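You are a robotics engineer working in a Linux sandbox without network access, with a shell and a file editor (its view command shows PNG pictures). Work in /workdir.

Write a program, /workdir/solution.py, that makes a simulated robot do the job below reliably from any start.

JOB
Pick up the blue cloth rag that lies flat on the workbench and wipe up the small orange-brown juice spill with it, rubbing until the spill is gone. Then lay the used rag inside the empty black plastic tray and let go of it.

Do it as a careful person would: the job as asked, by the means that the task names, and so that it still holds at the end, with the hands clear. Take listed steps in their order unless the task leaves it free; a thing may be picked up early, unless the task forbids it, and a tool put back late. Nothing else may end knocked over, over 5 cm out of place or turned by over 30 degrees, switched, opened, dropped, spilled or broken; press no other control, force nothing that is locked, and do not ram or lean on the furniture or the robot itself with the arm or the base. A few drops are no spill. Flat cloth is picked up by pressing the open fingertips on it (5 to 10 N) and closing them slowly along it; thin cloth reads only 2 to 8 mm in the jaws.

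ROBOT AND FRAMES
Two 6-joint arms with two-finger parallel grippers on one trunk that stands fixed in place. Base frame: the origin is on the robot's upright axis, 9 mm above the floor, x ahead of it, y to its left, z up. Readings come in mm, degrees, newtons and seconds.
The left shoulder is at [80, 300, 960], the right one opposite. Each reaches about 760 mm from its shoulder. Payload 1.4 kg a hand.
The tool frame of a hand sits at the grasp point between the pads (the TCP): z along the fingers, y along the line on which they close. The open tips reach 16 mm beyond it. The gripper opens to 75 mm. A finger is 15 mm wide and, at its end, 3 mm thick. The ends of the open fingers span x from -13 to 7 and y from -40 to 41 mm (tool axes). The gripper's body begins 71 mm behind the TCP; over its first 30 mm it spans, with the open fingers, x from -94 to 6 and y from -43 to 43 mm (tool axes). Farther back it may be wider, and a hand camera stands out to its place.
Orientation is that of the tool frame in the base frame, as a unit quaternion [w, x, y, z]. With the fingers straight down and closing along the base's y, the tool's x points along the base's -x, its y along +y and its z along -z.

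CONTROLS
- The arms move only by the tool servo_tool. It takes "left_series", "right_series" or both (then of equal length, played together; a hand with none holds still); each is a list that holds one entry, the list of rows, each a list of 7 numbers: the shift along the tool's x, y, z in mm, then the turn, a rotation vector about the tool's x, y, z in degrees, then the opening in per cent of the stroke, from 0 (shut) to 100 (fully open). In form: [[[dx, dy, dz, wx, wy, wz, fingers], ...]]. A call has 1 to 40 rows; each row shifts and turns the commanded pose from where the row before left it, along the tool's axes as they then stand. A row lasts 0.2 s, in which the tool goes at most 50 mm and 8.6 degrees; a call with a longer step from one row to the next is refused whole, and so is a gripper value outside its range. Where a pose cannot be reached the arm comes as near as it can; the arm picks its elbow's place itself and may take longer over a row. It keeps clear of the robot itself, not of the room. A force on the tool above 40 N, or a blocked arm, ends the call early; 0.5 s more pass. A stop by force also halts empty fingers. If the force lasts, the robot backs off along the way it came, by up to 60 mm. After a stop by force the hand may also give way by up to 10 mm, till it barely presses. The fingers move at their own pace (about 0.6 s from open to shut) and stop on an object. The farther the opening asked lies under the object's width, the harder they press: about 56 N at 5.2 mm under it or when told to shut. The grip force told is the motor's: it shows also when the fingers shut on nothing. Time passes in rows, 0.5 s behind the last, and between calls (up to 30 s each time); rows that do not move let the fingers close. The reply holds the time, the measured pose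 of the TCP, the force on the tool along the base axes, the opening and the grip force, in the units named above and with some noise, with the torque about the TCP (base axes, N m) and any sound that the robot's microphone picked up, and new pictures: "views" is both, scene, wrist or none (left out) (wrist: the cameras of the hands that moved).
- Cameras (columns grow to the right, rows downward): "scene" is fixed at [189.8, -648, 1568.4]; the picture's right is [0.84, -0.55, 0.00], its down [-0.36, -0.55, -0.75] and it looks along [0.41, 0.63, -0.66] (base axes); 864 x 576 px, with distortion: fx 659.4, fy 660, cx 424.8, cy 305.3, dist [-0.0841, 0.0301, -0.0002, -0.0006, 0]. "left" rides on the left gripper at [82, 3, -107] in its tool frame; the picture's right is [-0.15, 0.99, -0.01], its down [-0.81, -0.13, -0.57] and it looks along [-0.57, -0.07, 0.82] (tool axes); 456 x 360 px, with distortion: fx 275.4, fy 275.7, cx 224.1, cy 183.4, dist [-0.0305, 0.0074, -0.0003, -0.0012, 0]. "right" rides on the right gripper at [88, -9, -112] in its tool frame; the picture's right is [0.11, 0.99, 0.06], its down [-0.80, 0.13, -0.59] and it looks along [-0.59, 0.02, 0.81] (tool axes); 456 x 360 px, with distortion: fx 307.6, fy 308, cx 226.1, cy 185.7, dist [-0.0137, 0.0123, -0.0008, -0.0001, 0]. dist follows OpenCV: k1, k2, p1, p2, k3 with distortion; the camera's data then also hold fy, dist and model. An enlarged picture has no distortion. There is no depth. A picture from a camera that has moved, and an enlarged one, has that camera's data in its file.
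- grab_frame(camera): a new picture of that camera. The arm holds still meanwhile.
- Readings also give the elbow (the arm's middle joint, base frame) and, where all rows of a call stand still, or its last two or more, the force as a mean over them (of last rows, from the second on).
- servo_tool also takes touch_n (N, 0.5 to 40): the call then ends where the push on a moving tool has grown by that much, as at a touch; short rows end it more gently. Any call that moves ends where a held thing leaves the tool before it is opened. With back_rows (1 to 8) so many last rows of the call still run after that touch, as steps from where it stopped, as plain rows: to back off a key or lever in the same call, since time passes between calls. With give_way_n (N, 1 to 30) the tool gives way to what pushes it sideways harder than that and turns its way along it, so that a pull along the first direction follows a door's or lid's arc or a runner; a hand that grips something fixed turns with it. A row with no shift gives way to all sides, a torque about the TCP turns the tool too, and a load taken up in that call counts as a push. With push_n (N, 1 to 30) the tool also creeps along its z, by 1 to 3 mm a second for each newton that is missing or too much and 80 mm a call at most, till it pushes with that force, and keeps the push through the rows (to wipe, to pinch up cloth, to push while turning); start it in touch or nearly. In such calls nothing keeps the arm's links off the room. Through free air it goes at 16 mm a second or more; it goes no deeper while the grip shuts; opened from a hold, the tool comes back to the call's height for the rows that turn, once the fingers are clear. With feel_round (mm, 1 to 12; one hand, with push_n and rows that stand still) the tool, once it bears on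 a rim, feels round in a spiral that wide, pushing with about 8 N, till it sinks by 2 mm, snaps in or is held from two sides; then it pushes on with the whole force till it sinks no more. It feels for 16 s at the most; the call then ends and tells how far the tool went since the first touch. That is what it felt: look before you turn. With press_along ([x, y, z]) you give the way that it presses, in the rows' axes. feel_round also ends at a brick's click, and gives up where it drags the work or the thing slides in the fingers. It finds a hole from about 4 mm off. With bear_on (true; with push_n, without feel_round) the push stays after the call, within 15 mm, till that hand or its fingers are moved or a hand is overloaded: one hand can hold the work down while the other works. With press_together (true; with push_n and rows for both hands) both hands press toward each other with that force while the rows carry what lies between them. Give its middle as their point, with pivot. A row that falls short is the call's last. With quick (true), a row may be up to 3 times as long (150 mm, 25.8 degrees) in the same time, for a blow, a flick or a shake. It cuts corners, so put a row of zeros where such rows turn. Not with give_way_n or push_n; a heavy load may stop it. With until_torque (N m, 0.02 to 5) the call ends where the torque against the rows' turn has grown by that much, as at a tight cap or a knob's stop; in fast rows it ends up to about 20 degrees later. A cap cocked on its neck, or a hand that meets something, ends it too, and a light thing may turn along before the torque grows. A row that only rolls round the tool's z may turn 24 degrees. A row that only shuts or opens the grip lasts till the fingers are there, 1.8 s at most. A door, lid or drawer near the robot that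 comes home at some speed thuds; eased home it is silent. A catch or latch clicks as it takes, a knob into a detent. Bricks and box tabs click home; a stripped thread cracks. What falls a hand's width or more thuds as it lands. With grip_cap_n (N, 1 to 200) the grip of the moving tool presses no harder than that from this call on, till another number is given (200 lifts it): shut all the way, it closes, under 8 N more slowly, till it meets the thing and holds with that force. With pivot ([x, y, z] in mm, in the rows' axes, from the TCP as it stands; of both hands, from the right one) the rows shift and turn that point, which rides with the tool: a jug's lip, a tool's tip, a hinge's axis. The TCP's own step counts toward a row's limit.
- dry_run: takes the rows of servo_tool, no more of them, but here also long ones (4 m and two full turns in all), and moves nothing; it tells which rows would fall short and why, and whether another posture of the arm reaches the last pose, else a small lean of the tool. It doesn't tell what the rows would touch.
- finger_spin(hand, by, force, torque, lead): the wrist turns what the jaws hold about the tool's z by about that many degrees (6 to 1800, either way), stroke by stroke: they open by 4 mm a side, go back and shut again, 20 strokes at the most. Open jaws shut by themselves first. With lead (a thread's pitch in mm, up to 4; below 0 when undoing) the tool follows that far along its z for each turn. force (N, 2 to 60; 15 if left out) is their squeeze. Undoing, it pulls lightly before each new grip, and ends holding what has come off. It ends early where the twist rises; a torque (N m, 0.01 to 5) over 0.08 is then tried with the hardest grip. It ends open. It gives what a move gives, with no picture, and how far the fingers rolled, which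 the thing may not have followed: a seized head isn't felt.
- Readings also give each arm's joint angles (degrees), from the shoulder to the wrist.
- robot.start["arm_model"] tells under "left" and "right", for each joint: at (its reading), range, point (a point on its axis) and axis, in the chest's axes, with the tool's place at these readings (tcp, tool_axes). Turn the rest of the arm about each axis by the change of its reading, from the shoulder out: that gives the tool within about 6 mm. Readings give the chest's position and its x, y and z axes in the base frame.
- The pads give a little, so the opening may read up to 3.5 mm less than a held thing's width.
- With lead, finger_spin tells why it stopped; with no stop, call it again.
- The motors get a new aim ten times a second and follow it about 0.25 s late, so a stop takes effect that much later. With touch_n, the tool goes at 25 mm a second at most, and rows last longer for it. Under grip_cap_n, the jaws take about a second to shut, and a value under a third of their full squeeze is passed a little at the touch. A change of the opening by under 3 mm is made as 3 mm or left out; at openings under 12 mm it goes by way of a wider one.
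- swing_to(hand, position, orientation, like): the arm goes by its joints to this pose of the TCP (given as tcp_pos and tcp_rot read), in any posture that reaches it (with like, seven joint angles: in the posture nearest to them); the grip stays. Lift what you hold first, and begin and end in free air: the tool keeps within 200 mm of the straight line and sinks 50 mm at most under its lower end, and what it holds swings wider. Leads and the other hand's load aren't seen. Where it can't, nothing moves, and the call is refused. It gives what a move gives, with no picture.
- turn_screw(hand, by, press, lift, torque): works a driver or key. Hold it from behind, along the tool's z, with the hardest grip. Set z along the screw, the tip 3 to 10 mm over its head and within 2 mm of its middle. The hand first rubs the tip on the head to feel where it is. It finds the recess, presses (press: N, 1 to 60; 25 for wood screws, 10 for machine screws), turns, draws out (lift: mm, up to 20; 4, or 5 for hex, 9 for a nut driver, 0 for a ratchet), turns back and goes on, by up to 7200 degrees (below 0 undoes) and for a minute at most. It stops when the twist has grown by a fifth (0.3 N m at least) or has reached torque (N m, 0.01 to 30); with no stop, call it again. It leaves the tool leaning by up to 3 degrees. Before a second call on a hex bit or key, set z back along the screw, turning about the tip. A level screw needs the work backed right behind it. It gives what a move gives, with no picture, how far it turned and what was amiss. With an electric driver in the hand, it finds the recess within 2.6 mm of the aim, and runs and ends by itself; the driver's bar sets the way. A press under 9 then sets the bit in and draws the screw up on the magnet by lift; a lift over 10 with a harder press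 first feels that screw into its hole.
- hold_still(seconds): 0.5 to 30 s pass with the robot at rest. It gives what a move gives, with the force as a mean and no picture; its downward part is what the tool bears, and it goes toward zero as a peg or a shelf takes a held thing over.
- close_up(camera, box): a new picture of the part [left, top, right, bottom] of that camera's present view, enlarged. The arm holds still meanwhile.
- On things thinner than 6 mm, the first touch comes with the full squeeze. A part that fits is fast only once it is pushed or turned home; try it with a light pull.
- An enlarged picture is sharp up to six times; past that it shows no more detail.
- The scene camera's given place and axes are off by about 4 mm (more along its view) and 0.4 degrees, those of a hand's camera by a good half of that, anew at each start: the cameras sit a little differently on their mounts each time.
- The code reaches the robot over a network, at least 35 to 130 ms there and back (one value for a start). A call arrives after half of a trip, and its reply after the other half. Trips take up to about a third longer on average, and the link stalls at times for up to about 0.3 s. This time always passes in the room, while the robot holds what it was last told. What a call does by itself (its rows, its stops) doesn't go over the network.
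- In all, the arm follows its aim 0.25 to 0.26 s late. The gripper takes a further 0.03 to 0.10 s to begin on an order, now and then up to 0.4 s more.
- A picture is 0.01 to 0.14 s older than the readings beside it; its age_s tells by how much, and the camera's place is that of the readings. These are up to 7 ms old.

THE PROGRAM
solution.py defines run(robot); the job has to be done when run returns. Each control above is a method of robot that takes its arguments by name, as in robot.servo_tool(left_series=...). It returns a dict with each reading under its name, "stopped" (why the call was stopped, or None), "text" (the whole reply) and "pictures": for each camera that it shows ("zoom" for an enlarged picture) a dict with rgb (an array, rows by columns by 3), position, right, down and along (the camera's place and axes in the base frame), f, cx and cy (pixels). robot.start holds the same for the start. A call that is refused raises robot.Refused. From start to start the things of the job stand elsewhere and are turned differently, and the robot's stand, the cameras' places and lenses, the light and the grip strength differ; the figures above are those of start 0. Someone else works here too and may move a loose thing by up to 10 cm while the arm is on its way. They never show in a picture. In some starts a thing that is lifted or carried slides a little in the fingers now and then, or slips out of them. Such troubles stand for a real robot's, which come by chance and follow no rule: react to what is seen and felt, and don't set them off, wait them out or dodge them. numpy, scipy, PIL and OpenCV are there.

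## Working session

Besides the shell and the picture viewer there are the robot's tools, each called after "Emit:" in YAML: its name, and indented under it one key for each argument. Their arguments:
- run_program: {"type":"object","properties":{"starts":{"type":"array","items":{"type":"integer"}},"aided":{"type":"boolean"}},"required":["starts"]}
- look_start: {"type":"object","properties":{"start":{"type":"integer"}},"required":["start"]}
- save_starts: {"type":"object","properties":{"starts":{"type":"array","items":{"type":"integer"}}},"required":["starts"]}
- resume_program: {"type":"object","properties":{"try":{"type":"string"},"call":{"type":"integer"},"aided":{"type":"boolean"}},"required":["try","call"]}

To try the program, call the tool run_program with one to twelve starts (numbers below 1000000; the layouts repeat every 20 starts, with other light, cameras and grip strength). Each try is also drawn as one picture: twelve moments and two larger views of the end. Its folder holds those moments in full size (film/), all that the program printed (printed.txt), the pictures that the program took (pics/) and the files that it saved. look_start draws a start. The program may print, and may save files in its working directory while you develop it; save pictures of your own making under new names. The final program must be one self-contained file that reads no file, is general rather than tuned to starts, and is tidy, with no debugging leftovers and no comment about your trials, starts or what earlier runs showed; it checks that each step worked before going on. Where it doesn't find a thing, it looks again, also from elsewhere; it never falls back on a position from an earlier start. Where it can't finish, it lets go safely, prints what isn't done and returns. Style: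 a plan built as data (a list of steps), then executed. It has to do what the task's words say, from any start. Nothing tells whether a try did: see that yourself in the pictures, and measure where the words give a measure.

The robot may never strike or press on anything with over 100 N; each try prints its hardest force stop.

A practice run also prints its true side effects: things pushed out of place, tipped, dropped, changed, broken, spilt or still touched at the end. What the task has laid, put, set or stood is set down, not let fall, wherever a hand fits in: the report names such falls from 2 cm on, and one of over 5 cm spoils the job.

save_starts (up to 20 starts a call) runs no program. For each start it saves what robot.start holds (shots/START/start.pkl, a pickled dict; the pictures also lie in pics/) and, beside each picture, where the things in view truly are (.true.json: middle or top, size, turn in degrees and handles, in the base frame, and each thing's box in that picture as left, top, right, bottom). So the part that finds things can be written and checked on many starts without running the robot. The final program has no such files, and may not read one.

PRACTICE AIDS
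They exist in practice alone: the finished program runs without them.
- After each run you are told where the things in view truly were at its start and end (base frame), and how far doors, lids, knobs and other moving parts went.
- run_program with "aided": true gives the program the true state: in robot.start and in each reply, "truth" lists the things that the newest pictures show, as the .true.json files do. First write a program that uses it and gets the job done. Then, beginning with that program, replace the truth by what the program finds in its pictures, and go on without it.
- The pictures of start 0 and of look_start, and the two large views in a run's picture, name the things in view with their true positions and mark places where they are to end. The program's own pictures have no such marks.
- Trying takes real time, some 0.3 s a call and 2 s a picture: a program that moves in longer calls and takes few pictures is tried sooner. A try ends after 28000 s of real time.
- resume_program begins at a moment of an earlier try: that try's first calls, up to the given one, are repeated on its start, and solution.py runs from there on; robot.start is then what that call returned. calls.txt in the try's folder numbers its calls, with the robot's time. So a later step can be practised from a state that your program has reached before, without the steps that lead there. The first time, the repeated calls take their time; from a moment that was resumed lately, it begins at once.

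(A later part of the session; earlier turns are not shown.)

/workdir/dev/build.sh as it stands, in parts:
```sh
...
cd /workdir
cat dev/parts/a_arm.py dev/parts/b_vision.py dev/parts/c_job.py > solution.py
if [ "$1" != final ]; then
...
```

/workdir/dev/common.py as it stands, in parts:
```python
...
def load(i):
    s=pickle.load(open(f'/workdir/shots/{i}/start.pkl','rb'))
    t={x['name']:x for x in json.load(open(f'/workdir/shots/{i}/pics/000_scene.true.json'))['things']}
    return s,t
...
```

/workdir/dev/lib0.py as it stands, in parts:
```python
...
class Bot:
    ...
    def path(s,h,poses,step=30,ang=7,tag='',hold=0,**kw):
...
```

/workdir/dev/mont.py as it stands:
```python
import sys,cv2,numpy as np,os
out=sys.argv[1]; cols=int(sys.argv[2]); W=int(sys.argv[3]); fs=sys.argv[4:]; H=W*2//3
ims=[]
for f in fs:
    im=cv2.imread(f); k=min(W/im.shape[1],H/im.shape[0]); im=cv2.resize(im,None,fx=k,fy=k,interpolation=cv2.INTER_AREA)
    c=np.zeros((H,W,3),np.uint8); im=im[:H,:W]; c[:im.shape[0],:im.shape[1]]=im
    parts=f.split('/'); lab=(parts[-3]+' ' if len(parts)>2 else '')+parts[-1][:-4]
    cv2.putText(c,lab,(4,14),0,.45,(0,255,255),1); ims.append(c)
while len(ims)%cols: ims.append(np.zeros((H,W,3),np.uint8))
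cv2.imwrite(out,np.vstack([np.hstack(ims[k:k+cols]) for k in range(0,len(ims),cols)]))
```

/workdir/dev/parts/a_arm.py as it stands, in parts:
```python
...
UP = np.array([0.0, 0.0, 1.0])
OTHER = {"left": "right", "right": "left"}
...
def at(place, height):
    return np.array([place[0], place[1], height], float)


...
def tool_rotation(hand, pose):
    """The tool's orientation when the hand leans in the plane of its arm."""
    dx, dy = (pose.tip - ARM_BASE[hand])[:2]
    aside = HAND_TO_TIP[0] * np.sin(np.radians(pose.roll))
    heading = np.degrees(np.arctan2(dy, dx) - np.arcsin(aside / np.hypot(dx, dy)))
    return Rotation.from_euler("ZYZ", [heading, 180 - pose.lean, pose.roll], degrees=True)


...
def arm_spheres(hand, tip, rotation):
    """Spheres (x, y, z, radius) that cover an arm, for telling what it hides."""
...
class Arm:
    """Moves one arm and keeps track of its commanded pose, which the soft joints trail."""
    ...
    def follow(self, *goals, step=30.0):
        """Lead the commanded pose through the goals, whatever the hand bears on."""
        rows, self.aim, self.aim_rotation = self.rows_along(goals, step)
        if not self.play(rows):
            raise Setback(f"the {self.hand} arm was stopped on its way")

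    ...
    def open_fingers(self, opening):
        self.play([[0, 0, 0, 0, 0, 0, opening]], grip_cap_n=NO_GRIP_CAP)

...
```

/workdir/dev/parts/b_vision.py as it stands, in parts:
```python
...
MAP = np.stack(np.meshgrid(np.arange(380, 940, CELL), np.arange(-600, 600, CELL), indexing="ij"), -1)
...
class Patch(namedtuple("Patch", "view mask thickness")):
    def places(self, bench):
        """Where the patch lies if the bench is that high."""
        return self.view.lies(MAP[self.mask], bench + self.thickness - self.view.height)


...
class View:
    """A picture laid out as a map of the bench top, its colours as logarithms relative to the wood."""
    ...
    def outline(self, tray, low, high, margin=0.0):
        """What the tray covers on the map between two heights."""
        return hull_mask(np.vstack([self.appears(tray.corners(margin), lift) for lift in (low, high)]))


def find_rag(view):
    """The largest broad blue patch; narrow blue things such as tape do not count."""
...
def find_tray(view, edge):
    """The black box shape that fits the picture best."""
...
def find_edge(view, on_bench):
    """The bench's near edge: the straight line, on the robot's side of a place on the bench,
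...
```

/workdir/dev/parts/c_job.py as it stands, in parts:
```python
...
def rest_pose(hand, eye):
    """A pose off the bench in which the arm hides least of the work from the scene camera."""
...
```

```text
truly, at the start (base frame, mm): shop rag middle [576.0, 225.0, 886.0], its own corners [[510.0, 121.0, 886.0], [648.0, 129.0, 886.0], [637.0, 325.0, 887.0], [500.0, 317.0, 888.0]], 100% lying open; primer tray middle [700.0, -240.0, 901.0], turned -147.0 degrees; glue gun switch middle [775.0, 138.0, 936.0], turned to -25.0 degrees (shut -25.0, open 25.0); glue gun plug middle [813.0, 285.0, 934.0], turned 1.0 degrees; hot glue gun middle [776.0, 74.0, 905.0], turned 1.0 degrees; glue gun cord middle [791.0, 118.0, 927.0]
truly, at the end (base frame, mm): shop rag middle [197.0, -197.0, 23.0], its own corners [[155.0, -144.0, 63.0], [243.0, -106.0, 6.0], [252.0, -235.0, 6.0], [129.0, -264.0, 8.0]], 46% lying open; primer tray middle [700.0, -240.0, 901.0], turned -147.0 degrees
truly, parts that move: glue gun switch turns from -25 (shut) to 25 (open) degrees: -25 at the start, -25 to -25 on the way, -25 at the end; glue gun trigger slides from 0 (shut) to 12 (open) mm: -0 at the start, -0 to -0 on the way, -0 at the end
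t=None grab_frame scene 
RAG None
#150 t=None grab_frame scene 
RAG None
#151 t=231.5 l travel<swing<hand_views n=7 aim=[ 530.   300.  1117.2] 38/0 off=[-4.6  1.2  1.3] lean=38 F=[-6.6, -0.4, -6.7] gap=33.6 gf=0.0 j4=42
#152 t=None grab_frame left 
RAG None
#153 t=233.6 l travel<swing<hand_views n=7 aim=[ 475.    79.3 1117.2] 38/0 off=[-1.   2.4  3.5] lean=39 F=[1.7, -0.4, 3.0] gap=33.6 gf=0.1 j4=42
#154 t=None grab_frame left 
RAG None
#155 t=236.1 l travel<swing<rest n=9 aim=[360. 300. 985.] 1/0 off=[ 1.2 -0.5  1.4] lean=2 F=[2.5, -0.7, 1.6] gap=33.6 gf=0.0 j4=84
#156 t=239.0 r travel<swing<hand_views n=11 aim=[ 530.  -300.  1117.2] 38/0 off=[-1.3  1.4  4.1] lean=39 F=[2.2, 1.1, 2.0] gap=33.6 gf=0.2 j4=41
#157 t=None grab_frame right 
RAG None
#158 t=241.4 r travel<swing<hand_views n=7 aim=[ 475.   -79.3 1117.2] 38/0 off=[0.1 0.2 3.1] lean=39 F=[5.7, 2.6, 4.7] gap=33.6 gf=0.0 j4=41
#159 t=None grab_frame right 
RAG None
#160 t=244.0 r travel<swing<rest n=9 aim=[ 228.5 -158.6  985. ] 0/0 off=[ 1.6  1.6 -1.7] lean=0 F=[3.7, 4.1, 3.1] gap=33.6 gf=0.1 j4=102
Setback while trying to get the rag into the hand on the tray's side: the rag is not to be seen
#161 t=None grab_frame scene 
RAG None
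#162 t=None grab_frame scene 
RAG None
#163 t=246.2 l travel<swing<hand_views n=7 aim=[ 530.   300.  1117.2] 38/0 off=[-2.1  0.7  2.7] lean=38 F=[-9.7, 1.4, -7.2] gap=33.6 gf=0.0 j4=41
#164 t=None grab_frame left 
RAG None
#165 t=248.4 l travel<swing<hand_views n=7 aim=[ 475.    79.3 1117.2] 38/0 off=[-0.6  1.6  0.7] lean=38 F=[5.5, -3.1, 5.5] gap=33.6 gf=0.1 j4=42
#166 t=None grab_frame left 
RAG None
#167 t=250.9 l travel<swing<rest n=9 aim=[360. 300. 985.] 1/0 off=[1.2 1.6 0.6] lean=2 F=[3.8, 0.0, 2.2] gap=33.6 gf=0.1 j4=84
#168 t=253.7 r travel<swing<hand_views n=11 aim=[ 530.  -300.  1117.2] 38/0 off=[-2.7  1.8  1.6] lean=39 F=[-7.0, 1.0, -6.3] gap=33.6 gf=0.1 j4=42
#169 t=None grab_frame right 
RAG None
#170 t=255.8 r travel<swing<hand_views n=7 aim=[ 475.   -79.3 1117.2] 38/0 off=[0.5 0.8 2.9] lean=39 F=[-7.1, -2.7, -7.3] gap=33.6 gf=0.1 j4=39
#171 t=None grab_frame right 
RAG None
#172 t=258.2 r travel<swing<rest n=9 aim=[ 228.5 -158.6  985. ] 0/0 off=[ 0.5  3.1 -0.9] lean=0 F=[3.2, 2.8, 2.2] gap=33.6 gf=0.0 j4=102
Setback while trying to get the rag into the hand on the tray's side: the rag is not to be seen
Not done: get the rag into the hand on the tray's side; lay the rag in the tray and let go; end with the spill gone, the rag in the tray and the hands clear

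start 56: the program ran to its end; ended at 120 s after 48 calls; force stops 0; side effects: none; picture: runs/014_start56/film.png
truly, at the start (base frame, mm): shop rag middle [587.0, 191.0, 892.0], its own corners [[520.0, 89.0, 892.0], [658.0, 94.0, 891.0], [652.0, 290.0, 892.0], [514.0, 285.0, 893.0]], 100% lying open; primer tray middle [575.0, -207.0, 906.0], turned -86.0 degrees; glue gun plug middle [826.0, 246.0, 939.0], turned 0.0 degrees; glue gun switch middle [785.0, 99.0, 941.0], turned to -25.0 degrees (shut -25.0, open 25.0)
truly, at the end (base frame, mm): shop rag middle [561.0, -219.0, 910.0], its own corners [[644.0, -216.0, 895.0], [580.0, -180.0, 902.0], [560.0, -182.0, 895.0], [537.0, -263.0, 895.0]], 33% lying open; primer tray middle [575.0, -207.0, 906.0], turned -86.0 degrees
truly, parts that move: glue gun switch turns from -25 (shut) to 25 (open) degrees: -25 at the start, -25 to -25 on the way, -25 at the end; glue gun trigger slides from 0 (shut) to 12 (open) mm: -0 at the start, -0 to -0 on the way, -0 at the end
F=[-6.0, 5.1, -0.1] gap=4.4 gf=60.1 j4=48
#28 t=72.0 l open_fingers<let_go<set_down<take_rag n=1 aim=[562.6 -36.4 910.5] 30/80 off=[ 8.4 -2.9 18.3] lean=33 F=[-4.3, 3.2, 0.6] gap=33.7 gf=0.0 j4=47
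#29 t=74.1 l let_go<set_down<take_rag n=7 aim=[ 548.8  -25.8 1023.5] 36/80 off=[ 1.6  1.8 -7. ] lean=35 F=[4.9, -4.1, 1.1] gap=33.7 gf=0.0 j4=40
#30 t=78.5 l travel<swing<rest n=19 aim=[280. 300. 985.] 0/0 off=[ 3.1  0.  -1.6] lean=0 F=[-2.2, -0.5, -0.7] gap=33.7 gf=0.0 j4=102
#31 t=None grab_frame scene 
RAG (array([530.,  -9.]), np.float64(12672.0), np.float64(15.919999999999998))
#32 t=81.6 r travel<swing<pinch n=10 aim=[531.  -10.6 988.5] 33/0 off=[-3.5  0.2  2.3] lean=33 F=[-11.5, -7.7, -5.0] gap=75.1 gf=0.0 j4=40
#33 t=82.8 r pinch<take_rag<pass_rag_to_tray_side n=3 aim=[531.  -10.6 939.7] 28/0 off=[-1.2  0.9  2.8] lean=28 F=[-11.0, -7.4, -4.7] gap=75.1 gf=0.0 j4=39
#34 t=None grab_frame scene 
#35 t=85.2 r bear_down<pinch<take_rag n=7 aim=[517.3 -19.  879.7] 20/0 off=[ 2.7  4.1 14.6] lean=22 F=[5.8, 3.7, 3.9] gap=75.1 gf=0.1 j4=42
#36 t=86.5 r bear_down<pinch<take_rag n=3 aim=[517.3 -19.  854.7] 20/0 off=[ 8.2  5.2 37.6] lean=24 F=[1.7, 2.1, 10.6] gap=74.7 gf=0.0 j4=47
#37 t=None grab_frame scene 
#38 t=101.6 r shut_fingers<pinch<take_rag<pass_rag_to_tray_side n=13 aim=[517.3 -19.  854.7] 20/0 off=[19.   4.7 37.8] lean=26 F=[1.8, 0.6, 8.8] gap=10.7 gf=60.2 j4=47
#40 t=104.8 r travel<rise<pinch n=8 aim=[ 536.4  -14.3 1038.5] 40/0 off=[ -3.    0.1 -14. ] lean=37 F=[-3.5, -1.6, -4.2] gap=10.7 gf=59.6 j4=39
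#41 t=108.9 r travel<lay_rag_in_tray n=17 aim=[ 549.5 -214.6 1058.5] 23/90 off=[ 0.8  2.9 -9.4] lean=22 F=[5.8, 0.5, 0.6] gap=9.2 gf=55.1 j4=41
#42 t=None grab_frame scene 
#43 t=111.9 r lay_rag_in_tray n=10 aim=[ 559.3 -212.9  920.5] 10/90 off=[3.  2.9 7.2] lean=12 F=[-0.4, -0.4, 0.8] gap=9.2 gf=54.7 j4=51
#44 t=113.1 r open_fingers<let_go<lay_rag_in_tray n=1 aim=[ 559.3 -212.9  920.5] 10/90 off=[1.1 2.7 5. ] lean=11 F=[-5.0, -0.9, -1.8] gap=34.0 gf=0.1 j4=51
#45 t=114.9 r let_go<lay_rag_in_tray n=6 aim=[ 553.3 -213.4 1023.5] 18/90 off=[-0.4  2.2 -8.2] lean=18 F=[10.5, 1.8, 4.7] gap=34.0 gf=0.1 j4=41
#46 t=119.3 r travel<swing<rest n=19 aim=[ 228.5 -158.6  985. ] 0/0 off=[2.7 2.8 0.1] lean=0 F=[2.4, 0.5, 1.3] gap=34.0 gf=0.1 j4=101
#47 t=None grab_frame scene 
RAG (array([ 560.5, -220.8]), np.float64(9056.0), np.float64(19.93777777777778))
#48 t=None close_up scene [408, 229, 596, 380]
REMAINS None
Done: the spill is wiped up and the rag lies in the tray.
```

```bash
cd /workdir; for s in 9 19 52; do echo == $s; grep -v "t=None" runs/014_start$s/printed.txt | awk '/r shut_fingers/{f=1} f{print; n++} n>13{exit}' | cut -c1-185; done; echo == 38;  grep -E "SURVEY|Setback|RAG|STOP|lay_rag" runs/014_start38/printed.txt | cut -c1-185
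```

```text
== 9
#39 t=87.1 r shut_fingers<pinch<take_rag<pass_rag_to_tray_side n=13 aim=[558.2 -66.7 841.4] 21/0 off=[14.6  6.7 38.3] lean=26 F=[-2.2, -2.1, 7.1] gap=14.7 gf=40.6 j4=44
#41 t=90.4 r travel<rise<pinch n=8 aim=[ 572.9  -59.9 1017.1] 39/0 off=[  0.2   0.6 -11.6] lean=37 F=[-3.8, -2.5, -4.8] gap=14.4 gf=39.5 j4=39
#42 t=92.6 r travel<lay_rag_in_tray n=8 aim=[ 565.  -289.2 1037.1] 26/-60 off=[-1.   0.4 -4.1] lean=25 F=[0.6, 1.5, -1.0] gap=13.4 gf=34.9 j4=40
#44 t=95.7 r lay_rag_in_tray n=10 aim=[ 575.  -289.   899.1] 11/-60 off=[ 3.4 -2.1  7.3] lean=13 F=[-12.1, -0.4, -1.8] gap=13.4 gf=34.9 j4=40
#45 t=96.7 r open_fingers<let_go<lay_rag_in_tray n=1 aim=[ 575.  -289.   899.1] 11/-60 off=[ 1.3 -1.7  7.1] lean=12 F=[-4.4, -1.6, -0.2] gap=33.6 gf=0.0 j4=40
#46 t=98.6 r let_go<lay_rag_in_tray n=6 aim=[ 568.4 -289.6 1002.1] 22/-60 off=[-1.5 -0.4 -9.3] lean=20 F=[-1.9, -0.4, -2.7] gap=33.6 gf=0.4 j4=40
#47 t=101.2 r travel<swing<rest n=10 aim=[ 360. -300.  985.] 1/0 off=[ 2.5 -0.9 -1.5] lean=1 F=[6.6, 0.7, 2.6] gap=33.6 gf=0.1 j4=83
RAG (array([ 484.3, -315.5]), np.float64(10952.0), np.float64(17.831111111111113))
Setback while trying to end with the spill gone, the rag in the tray and the hands clear: the rag is not inside the tray
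RAG (array([ 484.3, -315.5]), np.float64(10944.0), np.float64(17.84))
#50 t=103.2 r travel<swing<pinch n=3 aim=[ 453.6 -326.4  967.1] 10/0 off=[-5.1  0.3  2. ] lean=10 F=[-8.6, 1.5, -3.8] gap=74.9 gf=0.2 j4=71
#51 t=104.5 r pinch<take_rag<pass_rag_to_tray_side n=3 aim=[ 453.6 -326.4  919.6] 10/0 off=[ 0.3 -0.1  7.1] lean=11 F=[0.5, 0.4, 0.6] gap=74.9 gf=0.0 j4=80
#53 t=106.9 r bear_down<pinch<take_rag n=7 aim=[ 437.7 -325.3  859.6] 5/0 off=[ 2.5  1.6 10.2] lean=6 F=[-0.4, -0.5, 4.0] gap=74.9 gf=0.2 j4=88
#54 t=108.2 r bear_down<pinch<take_rag n=3 aim=[ 437.7 -325.3  834.6] 5/0 off=[2.4 3.4 7.3] lean=6 F=[0.4, 0.0, 1.4] gap=74.9 gf=0.1 j4=91
== 19
#40 t=87.8 r shut_fingers<pinch<take_rag<pass_rag_to_tray_side n=13 aim=[536.7 -67.1 845.6] 17/0 off=[17.4 -8.6 36.8] lean=22 F=[1.5, -1.9, 9.4] gap=12.7 gf=55.1 j4=44
#42 t=91.0 r travel<rise<pinch n=8 aim=[ 554.2  -75.8 1020.8] 35/0 off=[ -1.8   0.5 -11.8] lean=34 F=[-8.6, -4.0, -6.4] gap=12.4 gf=54.5 j4=40
#43 t=93.2 r travel<lay_rag_in_tray n=8 aim=[ 532.9 -300.4 1040.8] 25/-15 off=[-3.4  8.4  2.4] lean=25 F=[-8.6, 0.6, -6.5] gap=12.1 gf=53.6 j4=40
#45 t=96.3 r lay_rag_in_tray n=10 aim=[ 542.9 -300.4  902.8] 10/-15 off=[0.7 2.5 5. ] lean=11 F=[-9.5, -1.1, -2.7] gap=12.1 gf=52.9 j4=43
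#46 t=101.9 r open_fingers<let_go<lay_rag_in_tray n=1 aim=[ 542.9 -300.4  902.8] 10/-15 off=[0.7 2.1 3.3] lean=11 F=[0.7, 0.0, 0.1] gap=34.1 gf=0.0 j4=43
#47 t=103.7 r let_go<lay_rag_in_tray n=6 aim=[ 536.9 -300.5 1005.8] 20/-15 off=[ 0.6  0.4 -8.7] lean=19 F=[-6.8, -0.6, -4.9] gap=34.1 gf=0.2 j4=39
#48 t=105.5 r travel<swing<rest n=6 aim=[ 360. -300.  985.] 1/0 off=[ 2.4  1.3 -2.3] lean=1 F=[3.3, -0.2, 0.9] gap=34.1 gf=0.4 j4=83
RAG (array([404.7,   5.1]), np.float64(3488.0), np.float64(20.0))
Setback while trying to end with the spill gone, the rag in the tray and the hands clear: the rag is not inside the tray
RAG (array([404.7,   4.8]), np.float64(3616.0), np.float64(20.0))
#51 t=108.9 r travel<swing<pinch n=10 aim=[402.    3.2 970.8] 13/0 off=[-0.6  0.1  2.6] lean=13 F=[-6.7, -7.2, -3.6] gap=74.4 gf=0.1 j4=44
#52 t=110.1 r pinch<take_rag<pass_rag_to_tray_side n=3 aim=[402.    3.2 924.8] 10/0 off=[-0.3 -0.7  5.7] lean=10 F=[3.4, 4.0, 2.5] gap=74.4 gf=0.1 j4=52
#54 t=112.6 r bear_down<pinch<take_rag n=7 aim=[390.1  -7.4 864.8] 5/0 off=[1.4 1.  6.3] lean=6 F=[-4.7, -3.5, -0.5] gap=74.4 gf=0.0 j4=63
#55 t=113.8 r bear_down<pinch<take_rag n=3 aim=[390.1  -7.4 839.8] 5/0 off=[0.7 2.3 7.4] lean=6 F=[3.4, 3.2, 1.4] gap=74.4 gf=0.0 j4=67
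== 52
#38 t=90.8 r shut_fingers<pinch<take_rag<pass_rag_to_tray_side n=13 aim=[548.1 -36.4 858.1] 22/0 off=[13.1 12.9 39.3] lean=28 F=[-1.7, -1.2, 7.6] gap=15.0 gf=44.6 j4=41
#40 t=93.7 r travel<rise<pinch n=7 aim=[ 561.2  -23.5 1027.2] 42/0 off=[ -0.2   1.2 -12.6] lean=40 F=[-7.7, -4.7, -5.9] gap=15.0 gf=44.5 j4=39
#41 t=96.3 r travel<lay_rag_in_tray n=9 aim=[ 684.6 -233.6 1047.2] 53/-30 off=[-2.7  7.1 -0.9] lean=52 F=[3.2, 0.7, 1.6] gap=14.5 gf=41.8 j4=38
#43 t=99.2 r lay_rag_in_tray n=10 aim=[ 694.5 -232.6  909.2] 41/-30 off=[1.1 1.9 9.9] lean=42 F=[-6.1, -1.4, 1.0] gap=14.5 gf=42.3 j4=38
#44 t=100.2 r open_fingers<let_go<lay_rag_in_tray n=1 aim=[ 694.5 -232.6  909.2] 41/-30 off=[ 2.7  1.8 10.8] lean=42 F=[1.2, 0.3, 1.6] gap=33.6 gf=0.4 j4=38
#45 t=102.2 r let_go<lay_rag_in_tray n=7 aim=[ 671.8 -235.7 1012.2] 46/-30 off=[ 1.2  0.7 -4.4] lean=46 F=[9.8, 2.1, 3.5] gap=33.6 gf=0.2 j4=38
#46 t=105.8 r travel<swing<rest n=15 aim=[ 228.5 -158.6  985. ] 0/0 off=[ 3.2  0.7 -1.1] lean=0 F=[3.1, 1.6, 1.3] gap=33.6 gf=0.3 j4=102
RAG None
RAG None
#49 t=107.9 l travel<swing<hand_views n=7 aim=[ 530.   300.  1117.2] 38/0 off=[0.2 1.1 2. ] lean=38 F=[-8.0, -0.8, -7.5] gap=33.6 gf=0.1 j4=39
RAG None
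#51 t=110.0 l travel<swing<hand_views n=7 aim=[ 475.    79.3 1117.2] 38/0 off=[0.4 1.6 2.8] lean=39 F=[-2.7, 2.0, -1.2] gap=33.6 gf=0.1 j4=41
RAG None
#53 t=112.5 l travel<swing<rest n=9 aim=[360. 300. 985.] 1/0 off=[ 2.8 -0.3  1.7] lean=2 F=[0.4, 0.8, 2.2] gap=33.6 gf=0.1 j4=83
== 38
RAG (array([579.1, 221.7]), np.float64(28348.0), np.float64(2.0))
SURVEY spill [625.6  18.1] 3428.0 tray Tray(centre=array([ 559.3, -157.1]), yaw=np.float64(-19.317480776799933)) edge Edge(normal=array([ 1., -0.]), offset=np.float64(478.0))
RAG (array([579.1, 221.7]), np.float64(28352.0), np.float64(2.0))
RAG (array([579.1, 221.7]), np.float64(28384.0), np.float64(2.0))
RAG (array([549. ,  -5.3]), np.float64(11500.0), np.float64(17.22222222222222))
#43 t=99.7 r travel<lay_rag_in_tray n=7 aim=[ 549.  -160.9 1039.3] 30/30 off=[  2.2   3.2 -11.5] lean=29 F=[-5.2, -0.7, -6.4] gap=7.2 gf=41.4 j4=39
#45 t=102.9 r lay_rag_in_tray n=10 aim=[ 558.7 -158.1  901.3] 16/30 off=[0.6 3.  3.3] lean=16 F=[2.2, 0.4, 0.8] gap=7.2 gf=41.4 j4=39
#46 t=108.5 r open_fingers<let_go<lay_rag_in_tray n=1 aim=[ 558.7 -158.1  901.3] 16/30 off=[-0.1  2.7  2.6] lean=16 F=[-6.6, -2.2, -0.8] gap=34.1 gf=0.0 j4=38
#47 t=110.5 r let_go<lay_rag_in_tray n=6 aim=[ 549.6 -160.4 1004.3] 26/30 off=[-0.2  2.7 -6.9] lean=25 F=[12.6, 4.0, 5.1] gap=34.1 gf=0.1 j4=40
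RAG (array([ 556. , -183.3]), np.float64(15396.0), np.float64(12.893333333333334))
Setback while trying to end with the spill gone, the rag in the tray and the hands clear: the rag is not inside the tray
RAG (array([ 556.1, -183.4]), np.float64(15396.0), np.float64(12.893333333333334))
RAG (array([555.9,  42.4]), np.float64(12240.0), np.float64(16.4))
#76 t=173.9 l travel<lay_rag_in_tray n=7 aim=[ 546.  -155.9 1039.3] 60/-30 off=[-3.6  7.3 -4.5] lean=58 F=[-11.6, 10.7, -6.1] gap=9.4 gf=55.7 j4=42
#78 t=177.0 l lay_rag_in_tray n=10 aim=[ 553.3 -162.7  901.3] 49/-30 off=[-2.8  1.3  7.3] lean=49 F=[-11.8, 11.9, -1.9] gap=9.6 gf=56.5 j4=40
#79 t=178.0 l open_fingers<let_go<lay_rag_in_tray n=1 aim=[ 553.3 -162.7  901.3] 49/-30 off=[-1.8  0.3  8.2] lean=50 F=[1.6, -0.4, 1.6] gap=33.6 gf=0.1 j4=40
#80 t=180.0 l let_go<lay_rag_in_tray n=7 aim=[ 533.5 -145.2 1004.3] 52/-30 off=[0.  0.8 4.6] lean=52 F=[-8.6, 7.7, -3.9] gap=33.6 gf=0.1 j4=37
RAG (array([ 525.1, -181.3]), np.float64(10276.0), np.float64(18.58222222222222))
```

View /workdir/runs/014_start9/film.png

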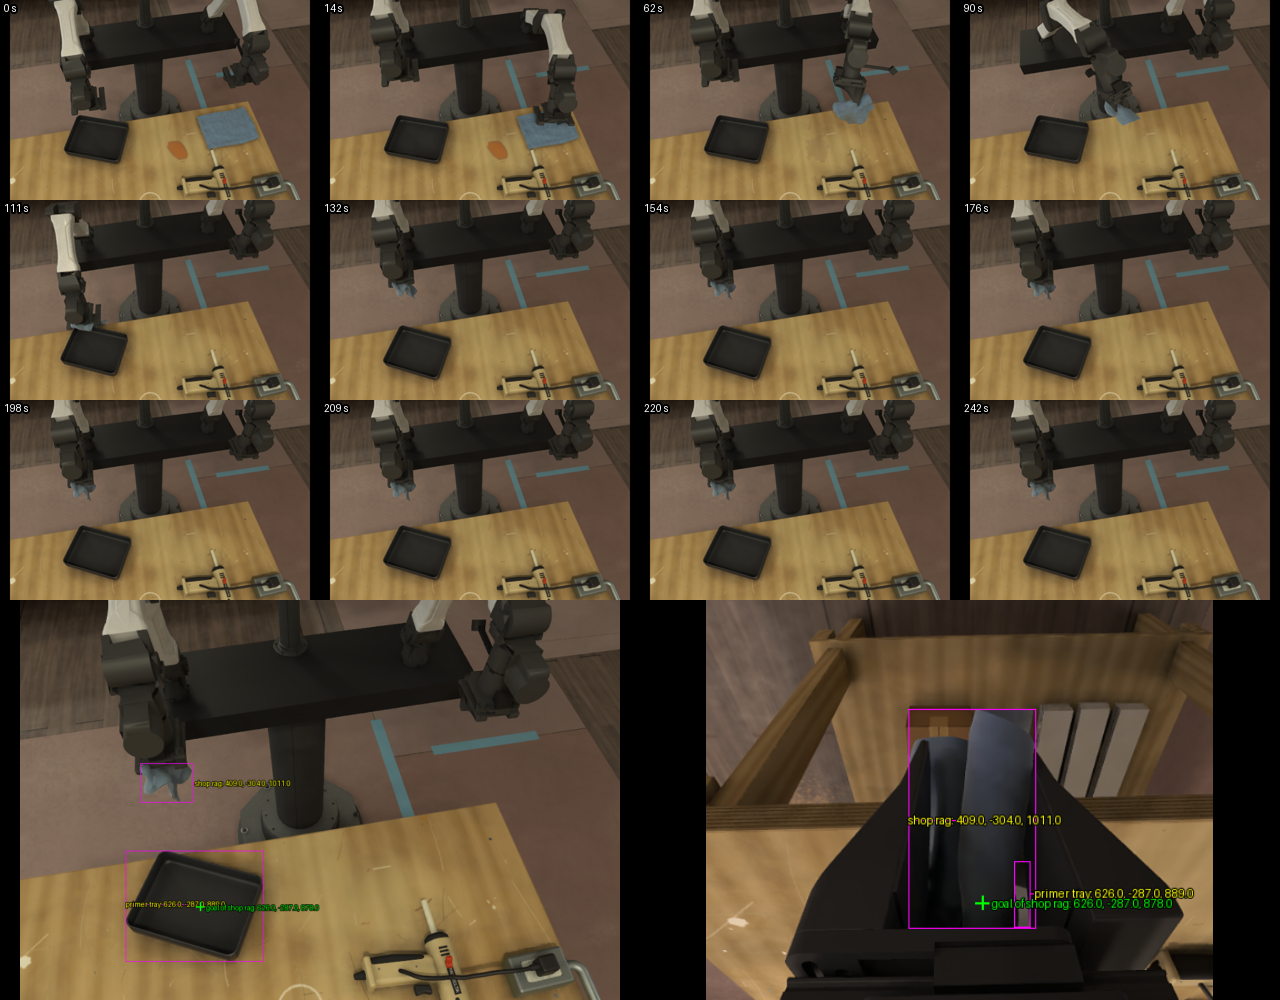

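```bash
cd /workdir && python3 dev/sum.py runs/014_start{0,3,4,11,18,26,38,39,56,52}; cat dev/parts/a_arm.py > solution.py && cat >> solution.py <<'E'
def run(robot):
    arm = Arm(robot, 'right')
    def pics():
        robot.grab_frame(camera='right'); robot.grab_frame(camera='scene'); print(arm.gap, arm.reading['right_finger_force'], arm.tip)
    pics()
    arm.open_fingers(45); pics()
    low = arm.aim
    back = arm.aim.tip - 35 * arm.aim_rotation.apply(UP) + 10 * UP
    arm.follow(arm.aim._replace(tip=back), arm.aim._replace(tip=at(back, 1005)), step=20); pics()
    arm.follow(low, step=14)
    arm.open_fingers(100); pics()
    arm.follow(arm.aim._replace(tip=back), arm.aim._replace(tip=at(back, 1005)), step=20); pics()
E
```

```text
(no output)
```

View /workdir/dev/m.png

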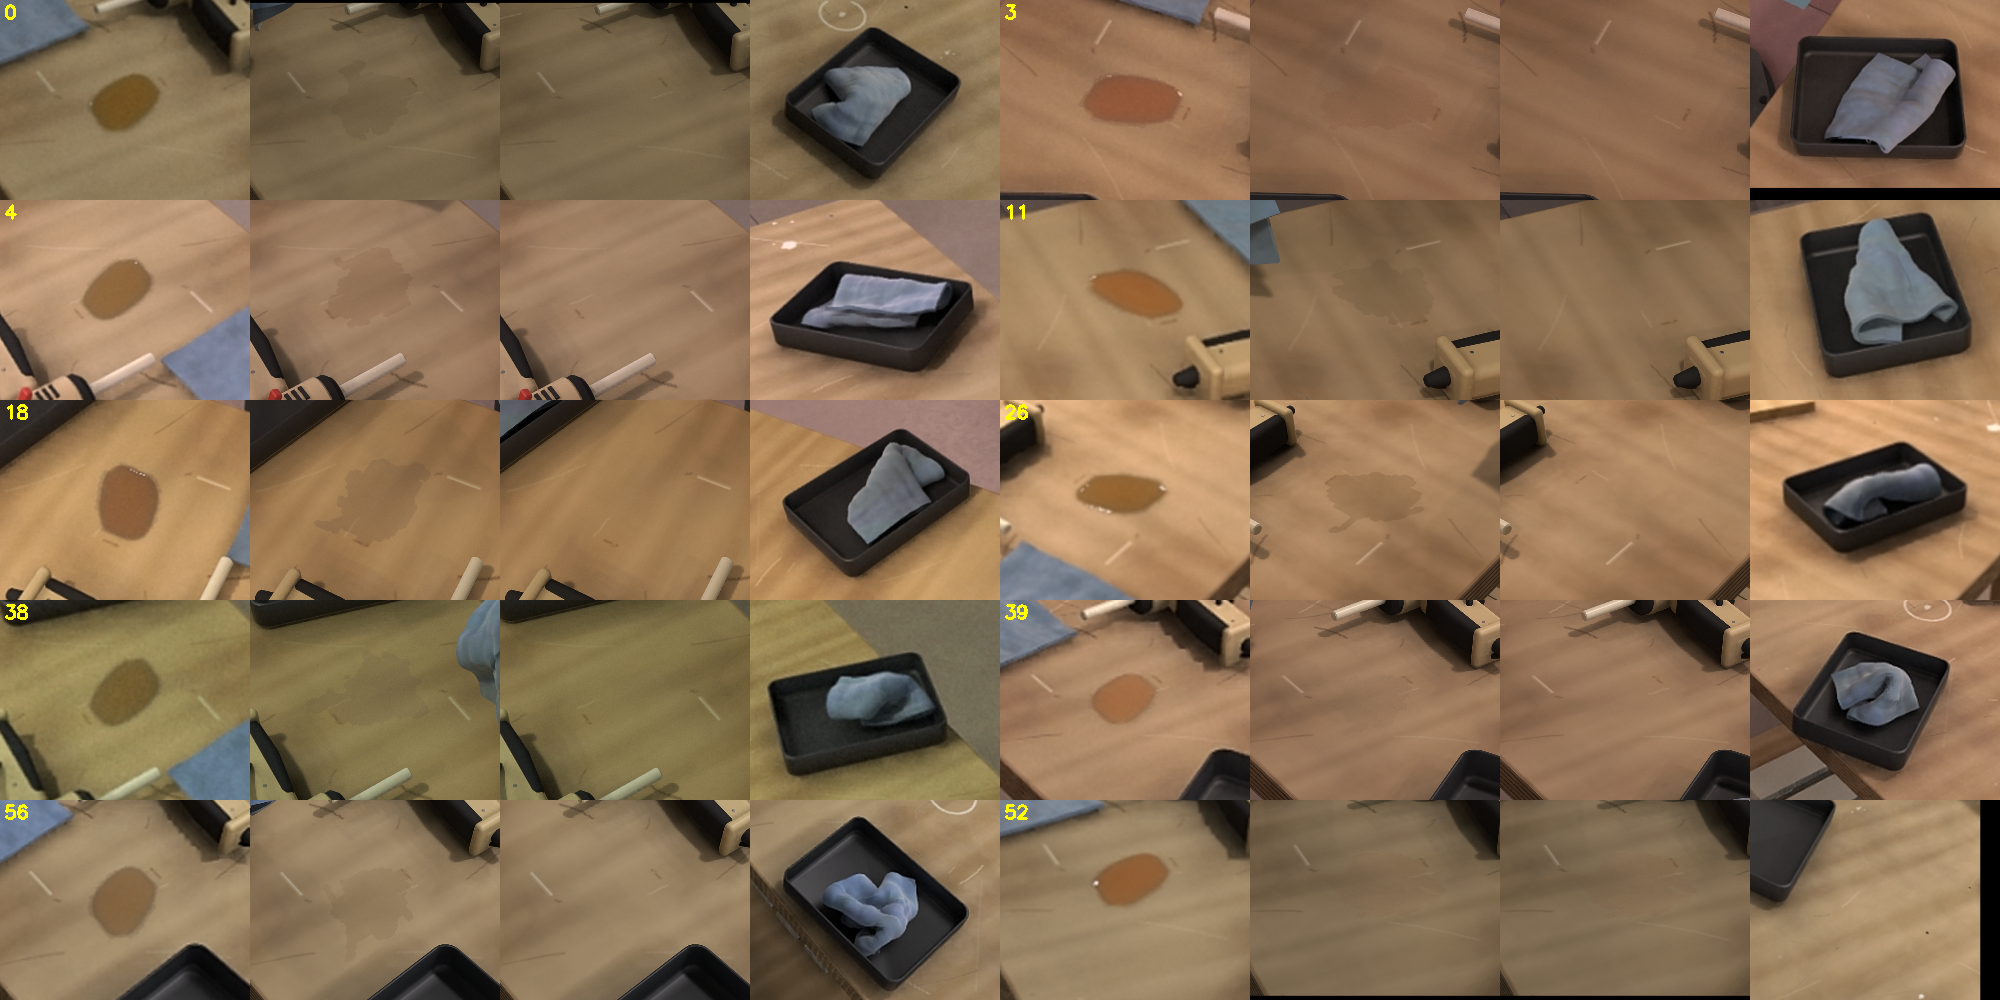

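Emit:
resume_program:
  try: "014_start19"
  call: 45

```text
start 19: the program ran to its end; ended at 110 s after 15 calls; force stops 0; side effects: none; picture: runs/015_start19/film.png
truly, at the start (base frame, mm): shop rag middle [604.0, 149.0, 879.0], its own corners [[526.0, 54.0, 878.0], [664.0, 45.0, 878.0], [678.0, 241.0, 879.0], [541.0, 250.0, 880.0]], 100% lying open; primer tray middle [545.0, -303.0, 893.0], turned -159.0 degrees
truly, at the end (base frame, mm): shop rag middle [550.0, -296.0, 895.0], its own corners [[591.0, -246.0, 885.0], [496.0, -294.0, 886.0], [538.0, -306.0, 882.0], [619.0, -280.0, 884.0]], 37% lying open; primer tray middle [545.0, -303.0, 893.0], turned -159.0 degrees; hot glue gun middle [784.0, -26.0, 897.0], turned -6.0 degrees; parts tray middle [921.0, -245.0, 890.0], turned -37.0 degrees; glue gun trigger middle [816.0, -13.0, 897.0], slid to -0.0 (shut 0.0, open 12.0); glue gun cord middle [804.0, 15.0, 919.0]; glue gun switch middle [791.0, 37.0, 928.0], turned to -25.0 degrees (shut -25.0, open 25.0)
truly, parts that move: glue gun switch turns from -25 (shut) to 25 (open) degrees: -25 at the start, -25 to -25 on the way, -25 at the end; glue gun trigger slides from 0 (shut) to 12 (open) mm: -0 at the start, -0 to -0 on the way, -0 at the end
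12.1 53.4 [ 543.67171937 -297.98068673  907.81993434]
34.1 0.6 [ 543.85371081 -298.1380497   906.2089805 ]
34.1 0.4 [ 538.28882869 -300.56032573  992.27600403]
74.4 0.0 [ 542.9094015  -300.03396368  906.37449762]
74.4 0.1 [ 537.97688699 -300.17741966  993.22262663]
```

```bash
cd /workdir && ls runs/015_start19/pics/*.png | tail -10; python3 dev/mont.py dev/m.png 5 380 $(ls runs/015_start19/pics/*right.png | tail -5) $(ls runs/015_start19/pics/*scene.png | tail -5)
```

```text
runs/015_start19/pics/059_right.png
runs/015_start19/pics/060_scene.png
runs/015_start19/pics/063_right.png
runs/015_start19/pics/064_scene.png
runs/015_start19/pics/066_right.png
runs/015_start19/pics/067_scene.png
runs/015_start19/pics/070_right.png
runs/015_start19/pics/071_scene.png
runs/015_start19/pics/073_right.png
runs/015_start19/pics/074_scene.png
```

View /workdir/dev/m.png

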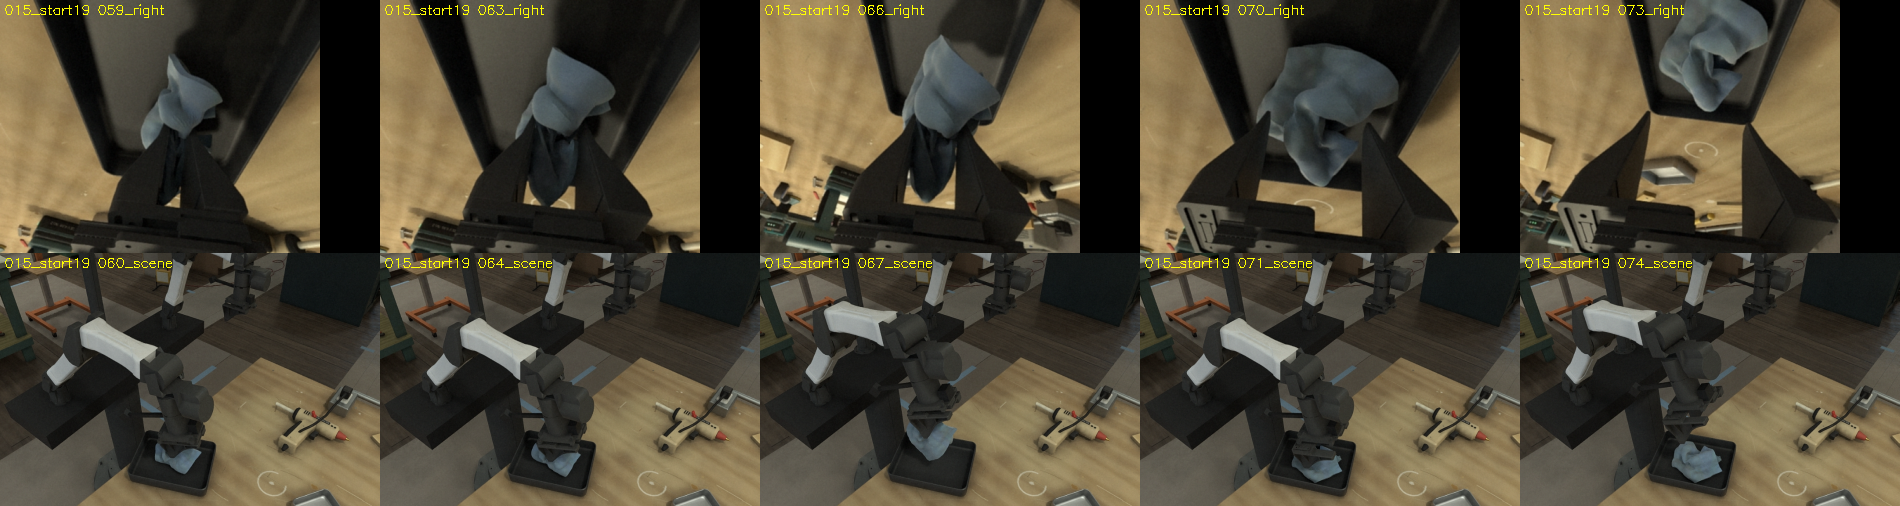

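```bash
cd /workdir && cat > dev/off.py <<'E'
import sys,json,glob; sys.path.insert(0,'dev')
exec(open('dev/parts/a_arm.py').read()+open('dev/parts/b_vision.py').read()+open('dev/parts/c_job.py').read())
np.set_printoptions(precision=0,suppress=True,linewidth=200)
def pic(f):
    c={k:(np.array(v) if isinstance(v,list) else v) for k,v in json.load(open(f[:-4]+'.json')).items()}
    c['rgb']=cv2.imread(f)[:,:,::-1].copy(); return c
def draw(v,rag=None,sp=None,tr=None,e=None,label=''):
    im=np.clip(np.exp(v.tone)*[170,140,100],0,255).astype(np.uint8)[:,:,::-1].copy()
    im[~v.seen]=im[~v.seen]//2+np.array([0,0,60],np.uint8)
    for m,c in ((rag and rag.mask,(255,255,0)),(sp and sp.mask,(0,0,255)),(tr and v.outline(tr,35,35),(0,255,0)),(e and (MAP@e.normal>e.offset),(255,0,255))):
        if m is not None: cv2.drawContours(im,cv2.findContours(m.astype(np.uint8),cv2.RETR_EXTERNAL,cv2.CHAIN_APPROX_NONE)[0],-1,c,1)
    im=im[::-1,::-1].copy(); cv2.putText(im,label,(5,25),0,.8,(0,255,255),2); return im
E
cat > /tmp/t.py <<'E'
exec(open('dev/off.py').read())
fs=sorted(glob.glob('runs/014_start38/pics/*scene.png')); print([f[-13:-10] for f in fs])
p=pic(fs[1]); sp=np.vstack([arm_spheres(h,rest_pose(h,p['position']).tip,tool_rotation(h,rest_pose(h,p['position']))) for h in OTHER])
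v=View(p,880,sp); e=find_edge(v,find_rag(v).places(880).mean(0)); ims=[]
for f in (fs[1],fs[11],fs[-1]):
    v=View(pic(f),880,sp); t=find_tray(v,e); print(f,t); ims.append(draw(v,find_rag(v),None,t,e,f[-13:-10]))
cv2.imwrite('dev/m.png',np.hstack(ims))
E
python3 /tmp/t.py; sed -n '/#4[6-9] /,/#64 /p' runs/014_start38/printed.txt | head -24 | cut -c1-150
```

```text
['000', '006', '007', '008', '011', '014', '033', '041', '044', '047', '054', '060', '061', '064', '067', '072', '079', '082', '085', '091', '097']
runs/014_start38/pics/006_scene.png Tray(centre=array([ 559., -157.]), yaw=np.float64(-19.317480776799933))
runs/014_start38/pics/060_scene.png Tray(centre=array([611., 441.]), yaw=np.float64(178.6891445056417))
runs/014_start38/pics/097_scene.png Tray(centre=array([612., 441.]), yaw=np.float64(-1.965807325430631))
#46 t=108.5 r open_fingers<let_go<lay_rag_in_tray n=1 aim=[ 558.7 -158.1  901.3] 16/30 off=[-0.1  2.7  2.6] lean=16 F=[-6.6, -2.2, -0.8] gap=34.1 gf=0
#47 t=110.5 r let_go<lay_rag_in_tray n=6 aim=[ 549.6 -160.4 1004.3] 26/30 off=[-0.2  2.7 -6.9] lean=25 F=[12.6, 4.0, 5.1] gap=34.1 gf=0.1 j4=40
#48 t=112.5 r travel<swing<rest n=7 aim=[ 360. -300.  985.] 1/0 off=[ 1.4 -0.1 -3. ] lean=1 F=[7.4, 1.8, 2.8] gap=34.1 gf=0.0 j4=84
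#49 t=None grab_frame scene 
RAG (array([ 556. , -183.3]), np.float64(15396.0), np.float64(12.893333333333334))
Setback while trying to end with the spill gone, the rag in the tray and the hands clear: the rag is not inside the tray
#50 t=None grab_frame scene 
RAG (array([ 556.1, -183.4]), np.float64(15396.0), np.float64(12.893333333333334))
#51 t=115.3 r travel<swing<pinch n=7 aim=[ 556.4 -178.8  969.3] 22/0 off=[-1.4 -1.3  3.1] lean=23 F=[-13.0, -3.3, -5.6] gap=74.4 gf=0.1 j4=40
#52 t=116.5 r pinch<take_rag<pass_rag_to_tray_side n=3 aim=[ 556.4 -178.8  918.3] 17/0 off=[ 0.5 -0.7  4.2] lean=18 F=[4.8, 1.2, 2.4] gap=74.4 gf=0.1 
#53 t=None grab_frame scene 
#54 t=119.0 r bear_down<pinch<take_rag n=7 aim=[ 540.9 -182.6  858.3] 9/0 off=[13.8  2.8 34.4] lean=14 F=[-2.7, -1.2, 8.1] gap=74.4 gf=0.1 j4=39
#55 t=119.8 r bear_down<pinch<take_rag n=1 aim=[ 540.9 -182.6  852.7] 9/0 off=[13.9  3.4 39.3] lean=14 F=[0.8, 0.2, 11.5] gap=74.4 gf=0.0 j4=39
#56 t=None grab_frame scene 
#57 t=133.1 r shut_fingers<pinch<take_rag<pass_rag_to_tray_side n=13 aim=[ 540.9 -182.6  852.7] 9/0 off=[11.8 14.2 38.3] lean=15 F=[3.3, 1.8, 11.7] ga
#59 t=136.2 r travel<rise<pinch n=7 aim=[ 552.5 -168.6 1019.3] 29/0 off=[  1.4   0.6 -12. ] lean=28 F=[7.1, 1.4, 1.8] gap=7.2 gf=44.5 j4=40
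#60 t=None grab_frame scene 
#61 t=140.2 r travel<lower_rag<set_down n=15 aim=[ 525.7   16.8 1019.3] 31/-80 off=[-0.1 -4.1  2.1] lean=31 F=[-6.0, -6.0, -3.5] gap=6.0 gf=50.3 j4=40
#62 t=142.8 r lower_rag<set_down<take_rag n=10 aim=[554.6  36.5 891.3] 30/-80 off=[ 0.6  0.8 11.4] lean=31 F=[4.1, 4.1, 2.7] gap=6.0 gf=51.2 j4=57
#63 t=148.8 r open_fingers<let_go<set_down<take_rag n=1 aim=[554.6  36.5 891.3] 30/-80 off=[ 0.9  0.2 11.4] lean=32 F=[-0.6, -0.1, 0.4] gap=34.1 gf=0.
#64 t=150.9 r let_go<set_down<take_rag n=7 aim=[ 540.8   25.7 1004.3] 32/-80 off=[ 0.4 -1.6  4.6] lean=33 F=[5.8, 4.6, 3.7] gap=34.1 gf=0.0 j4=39
```

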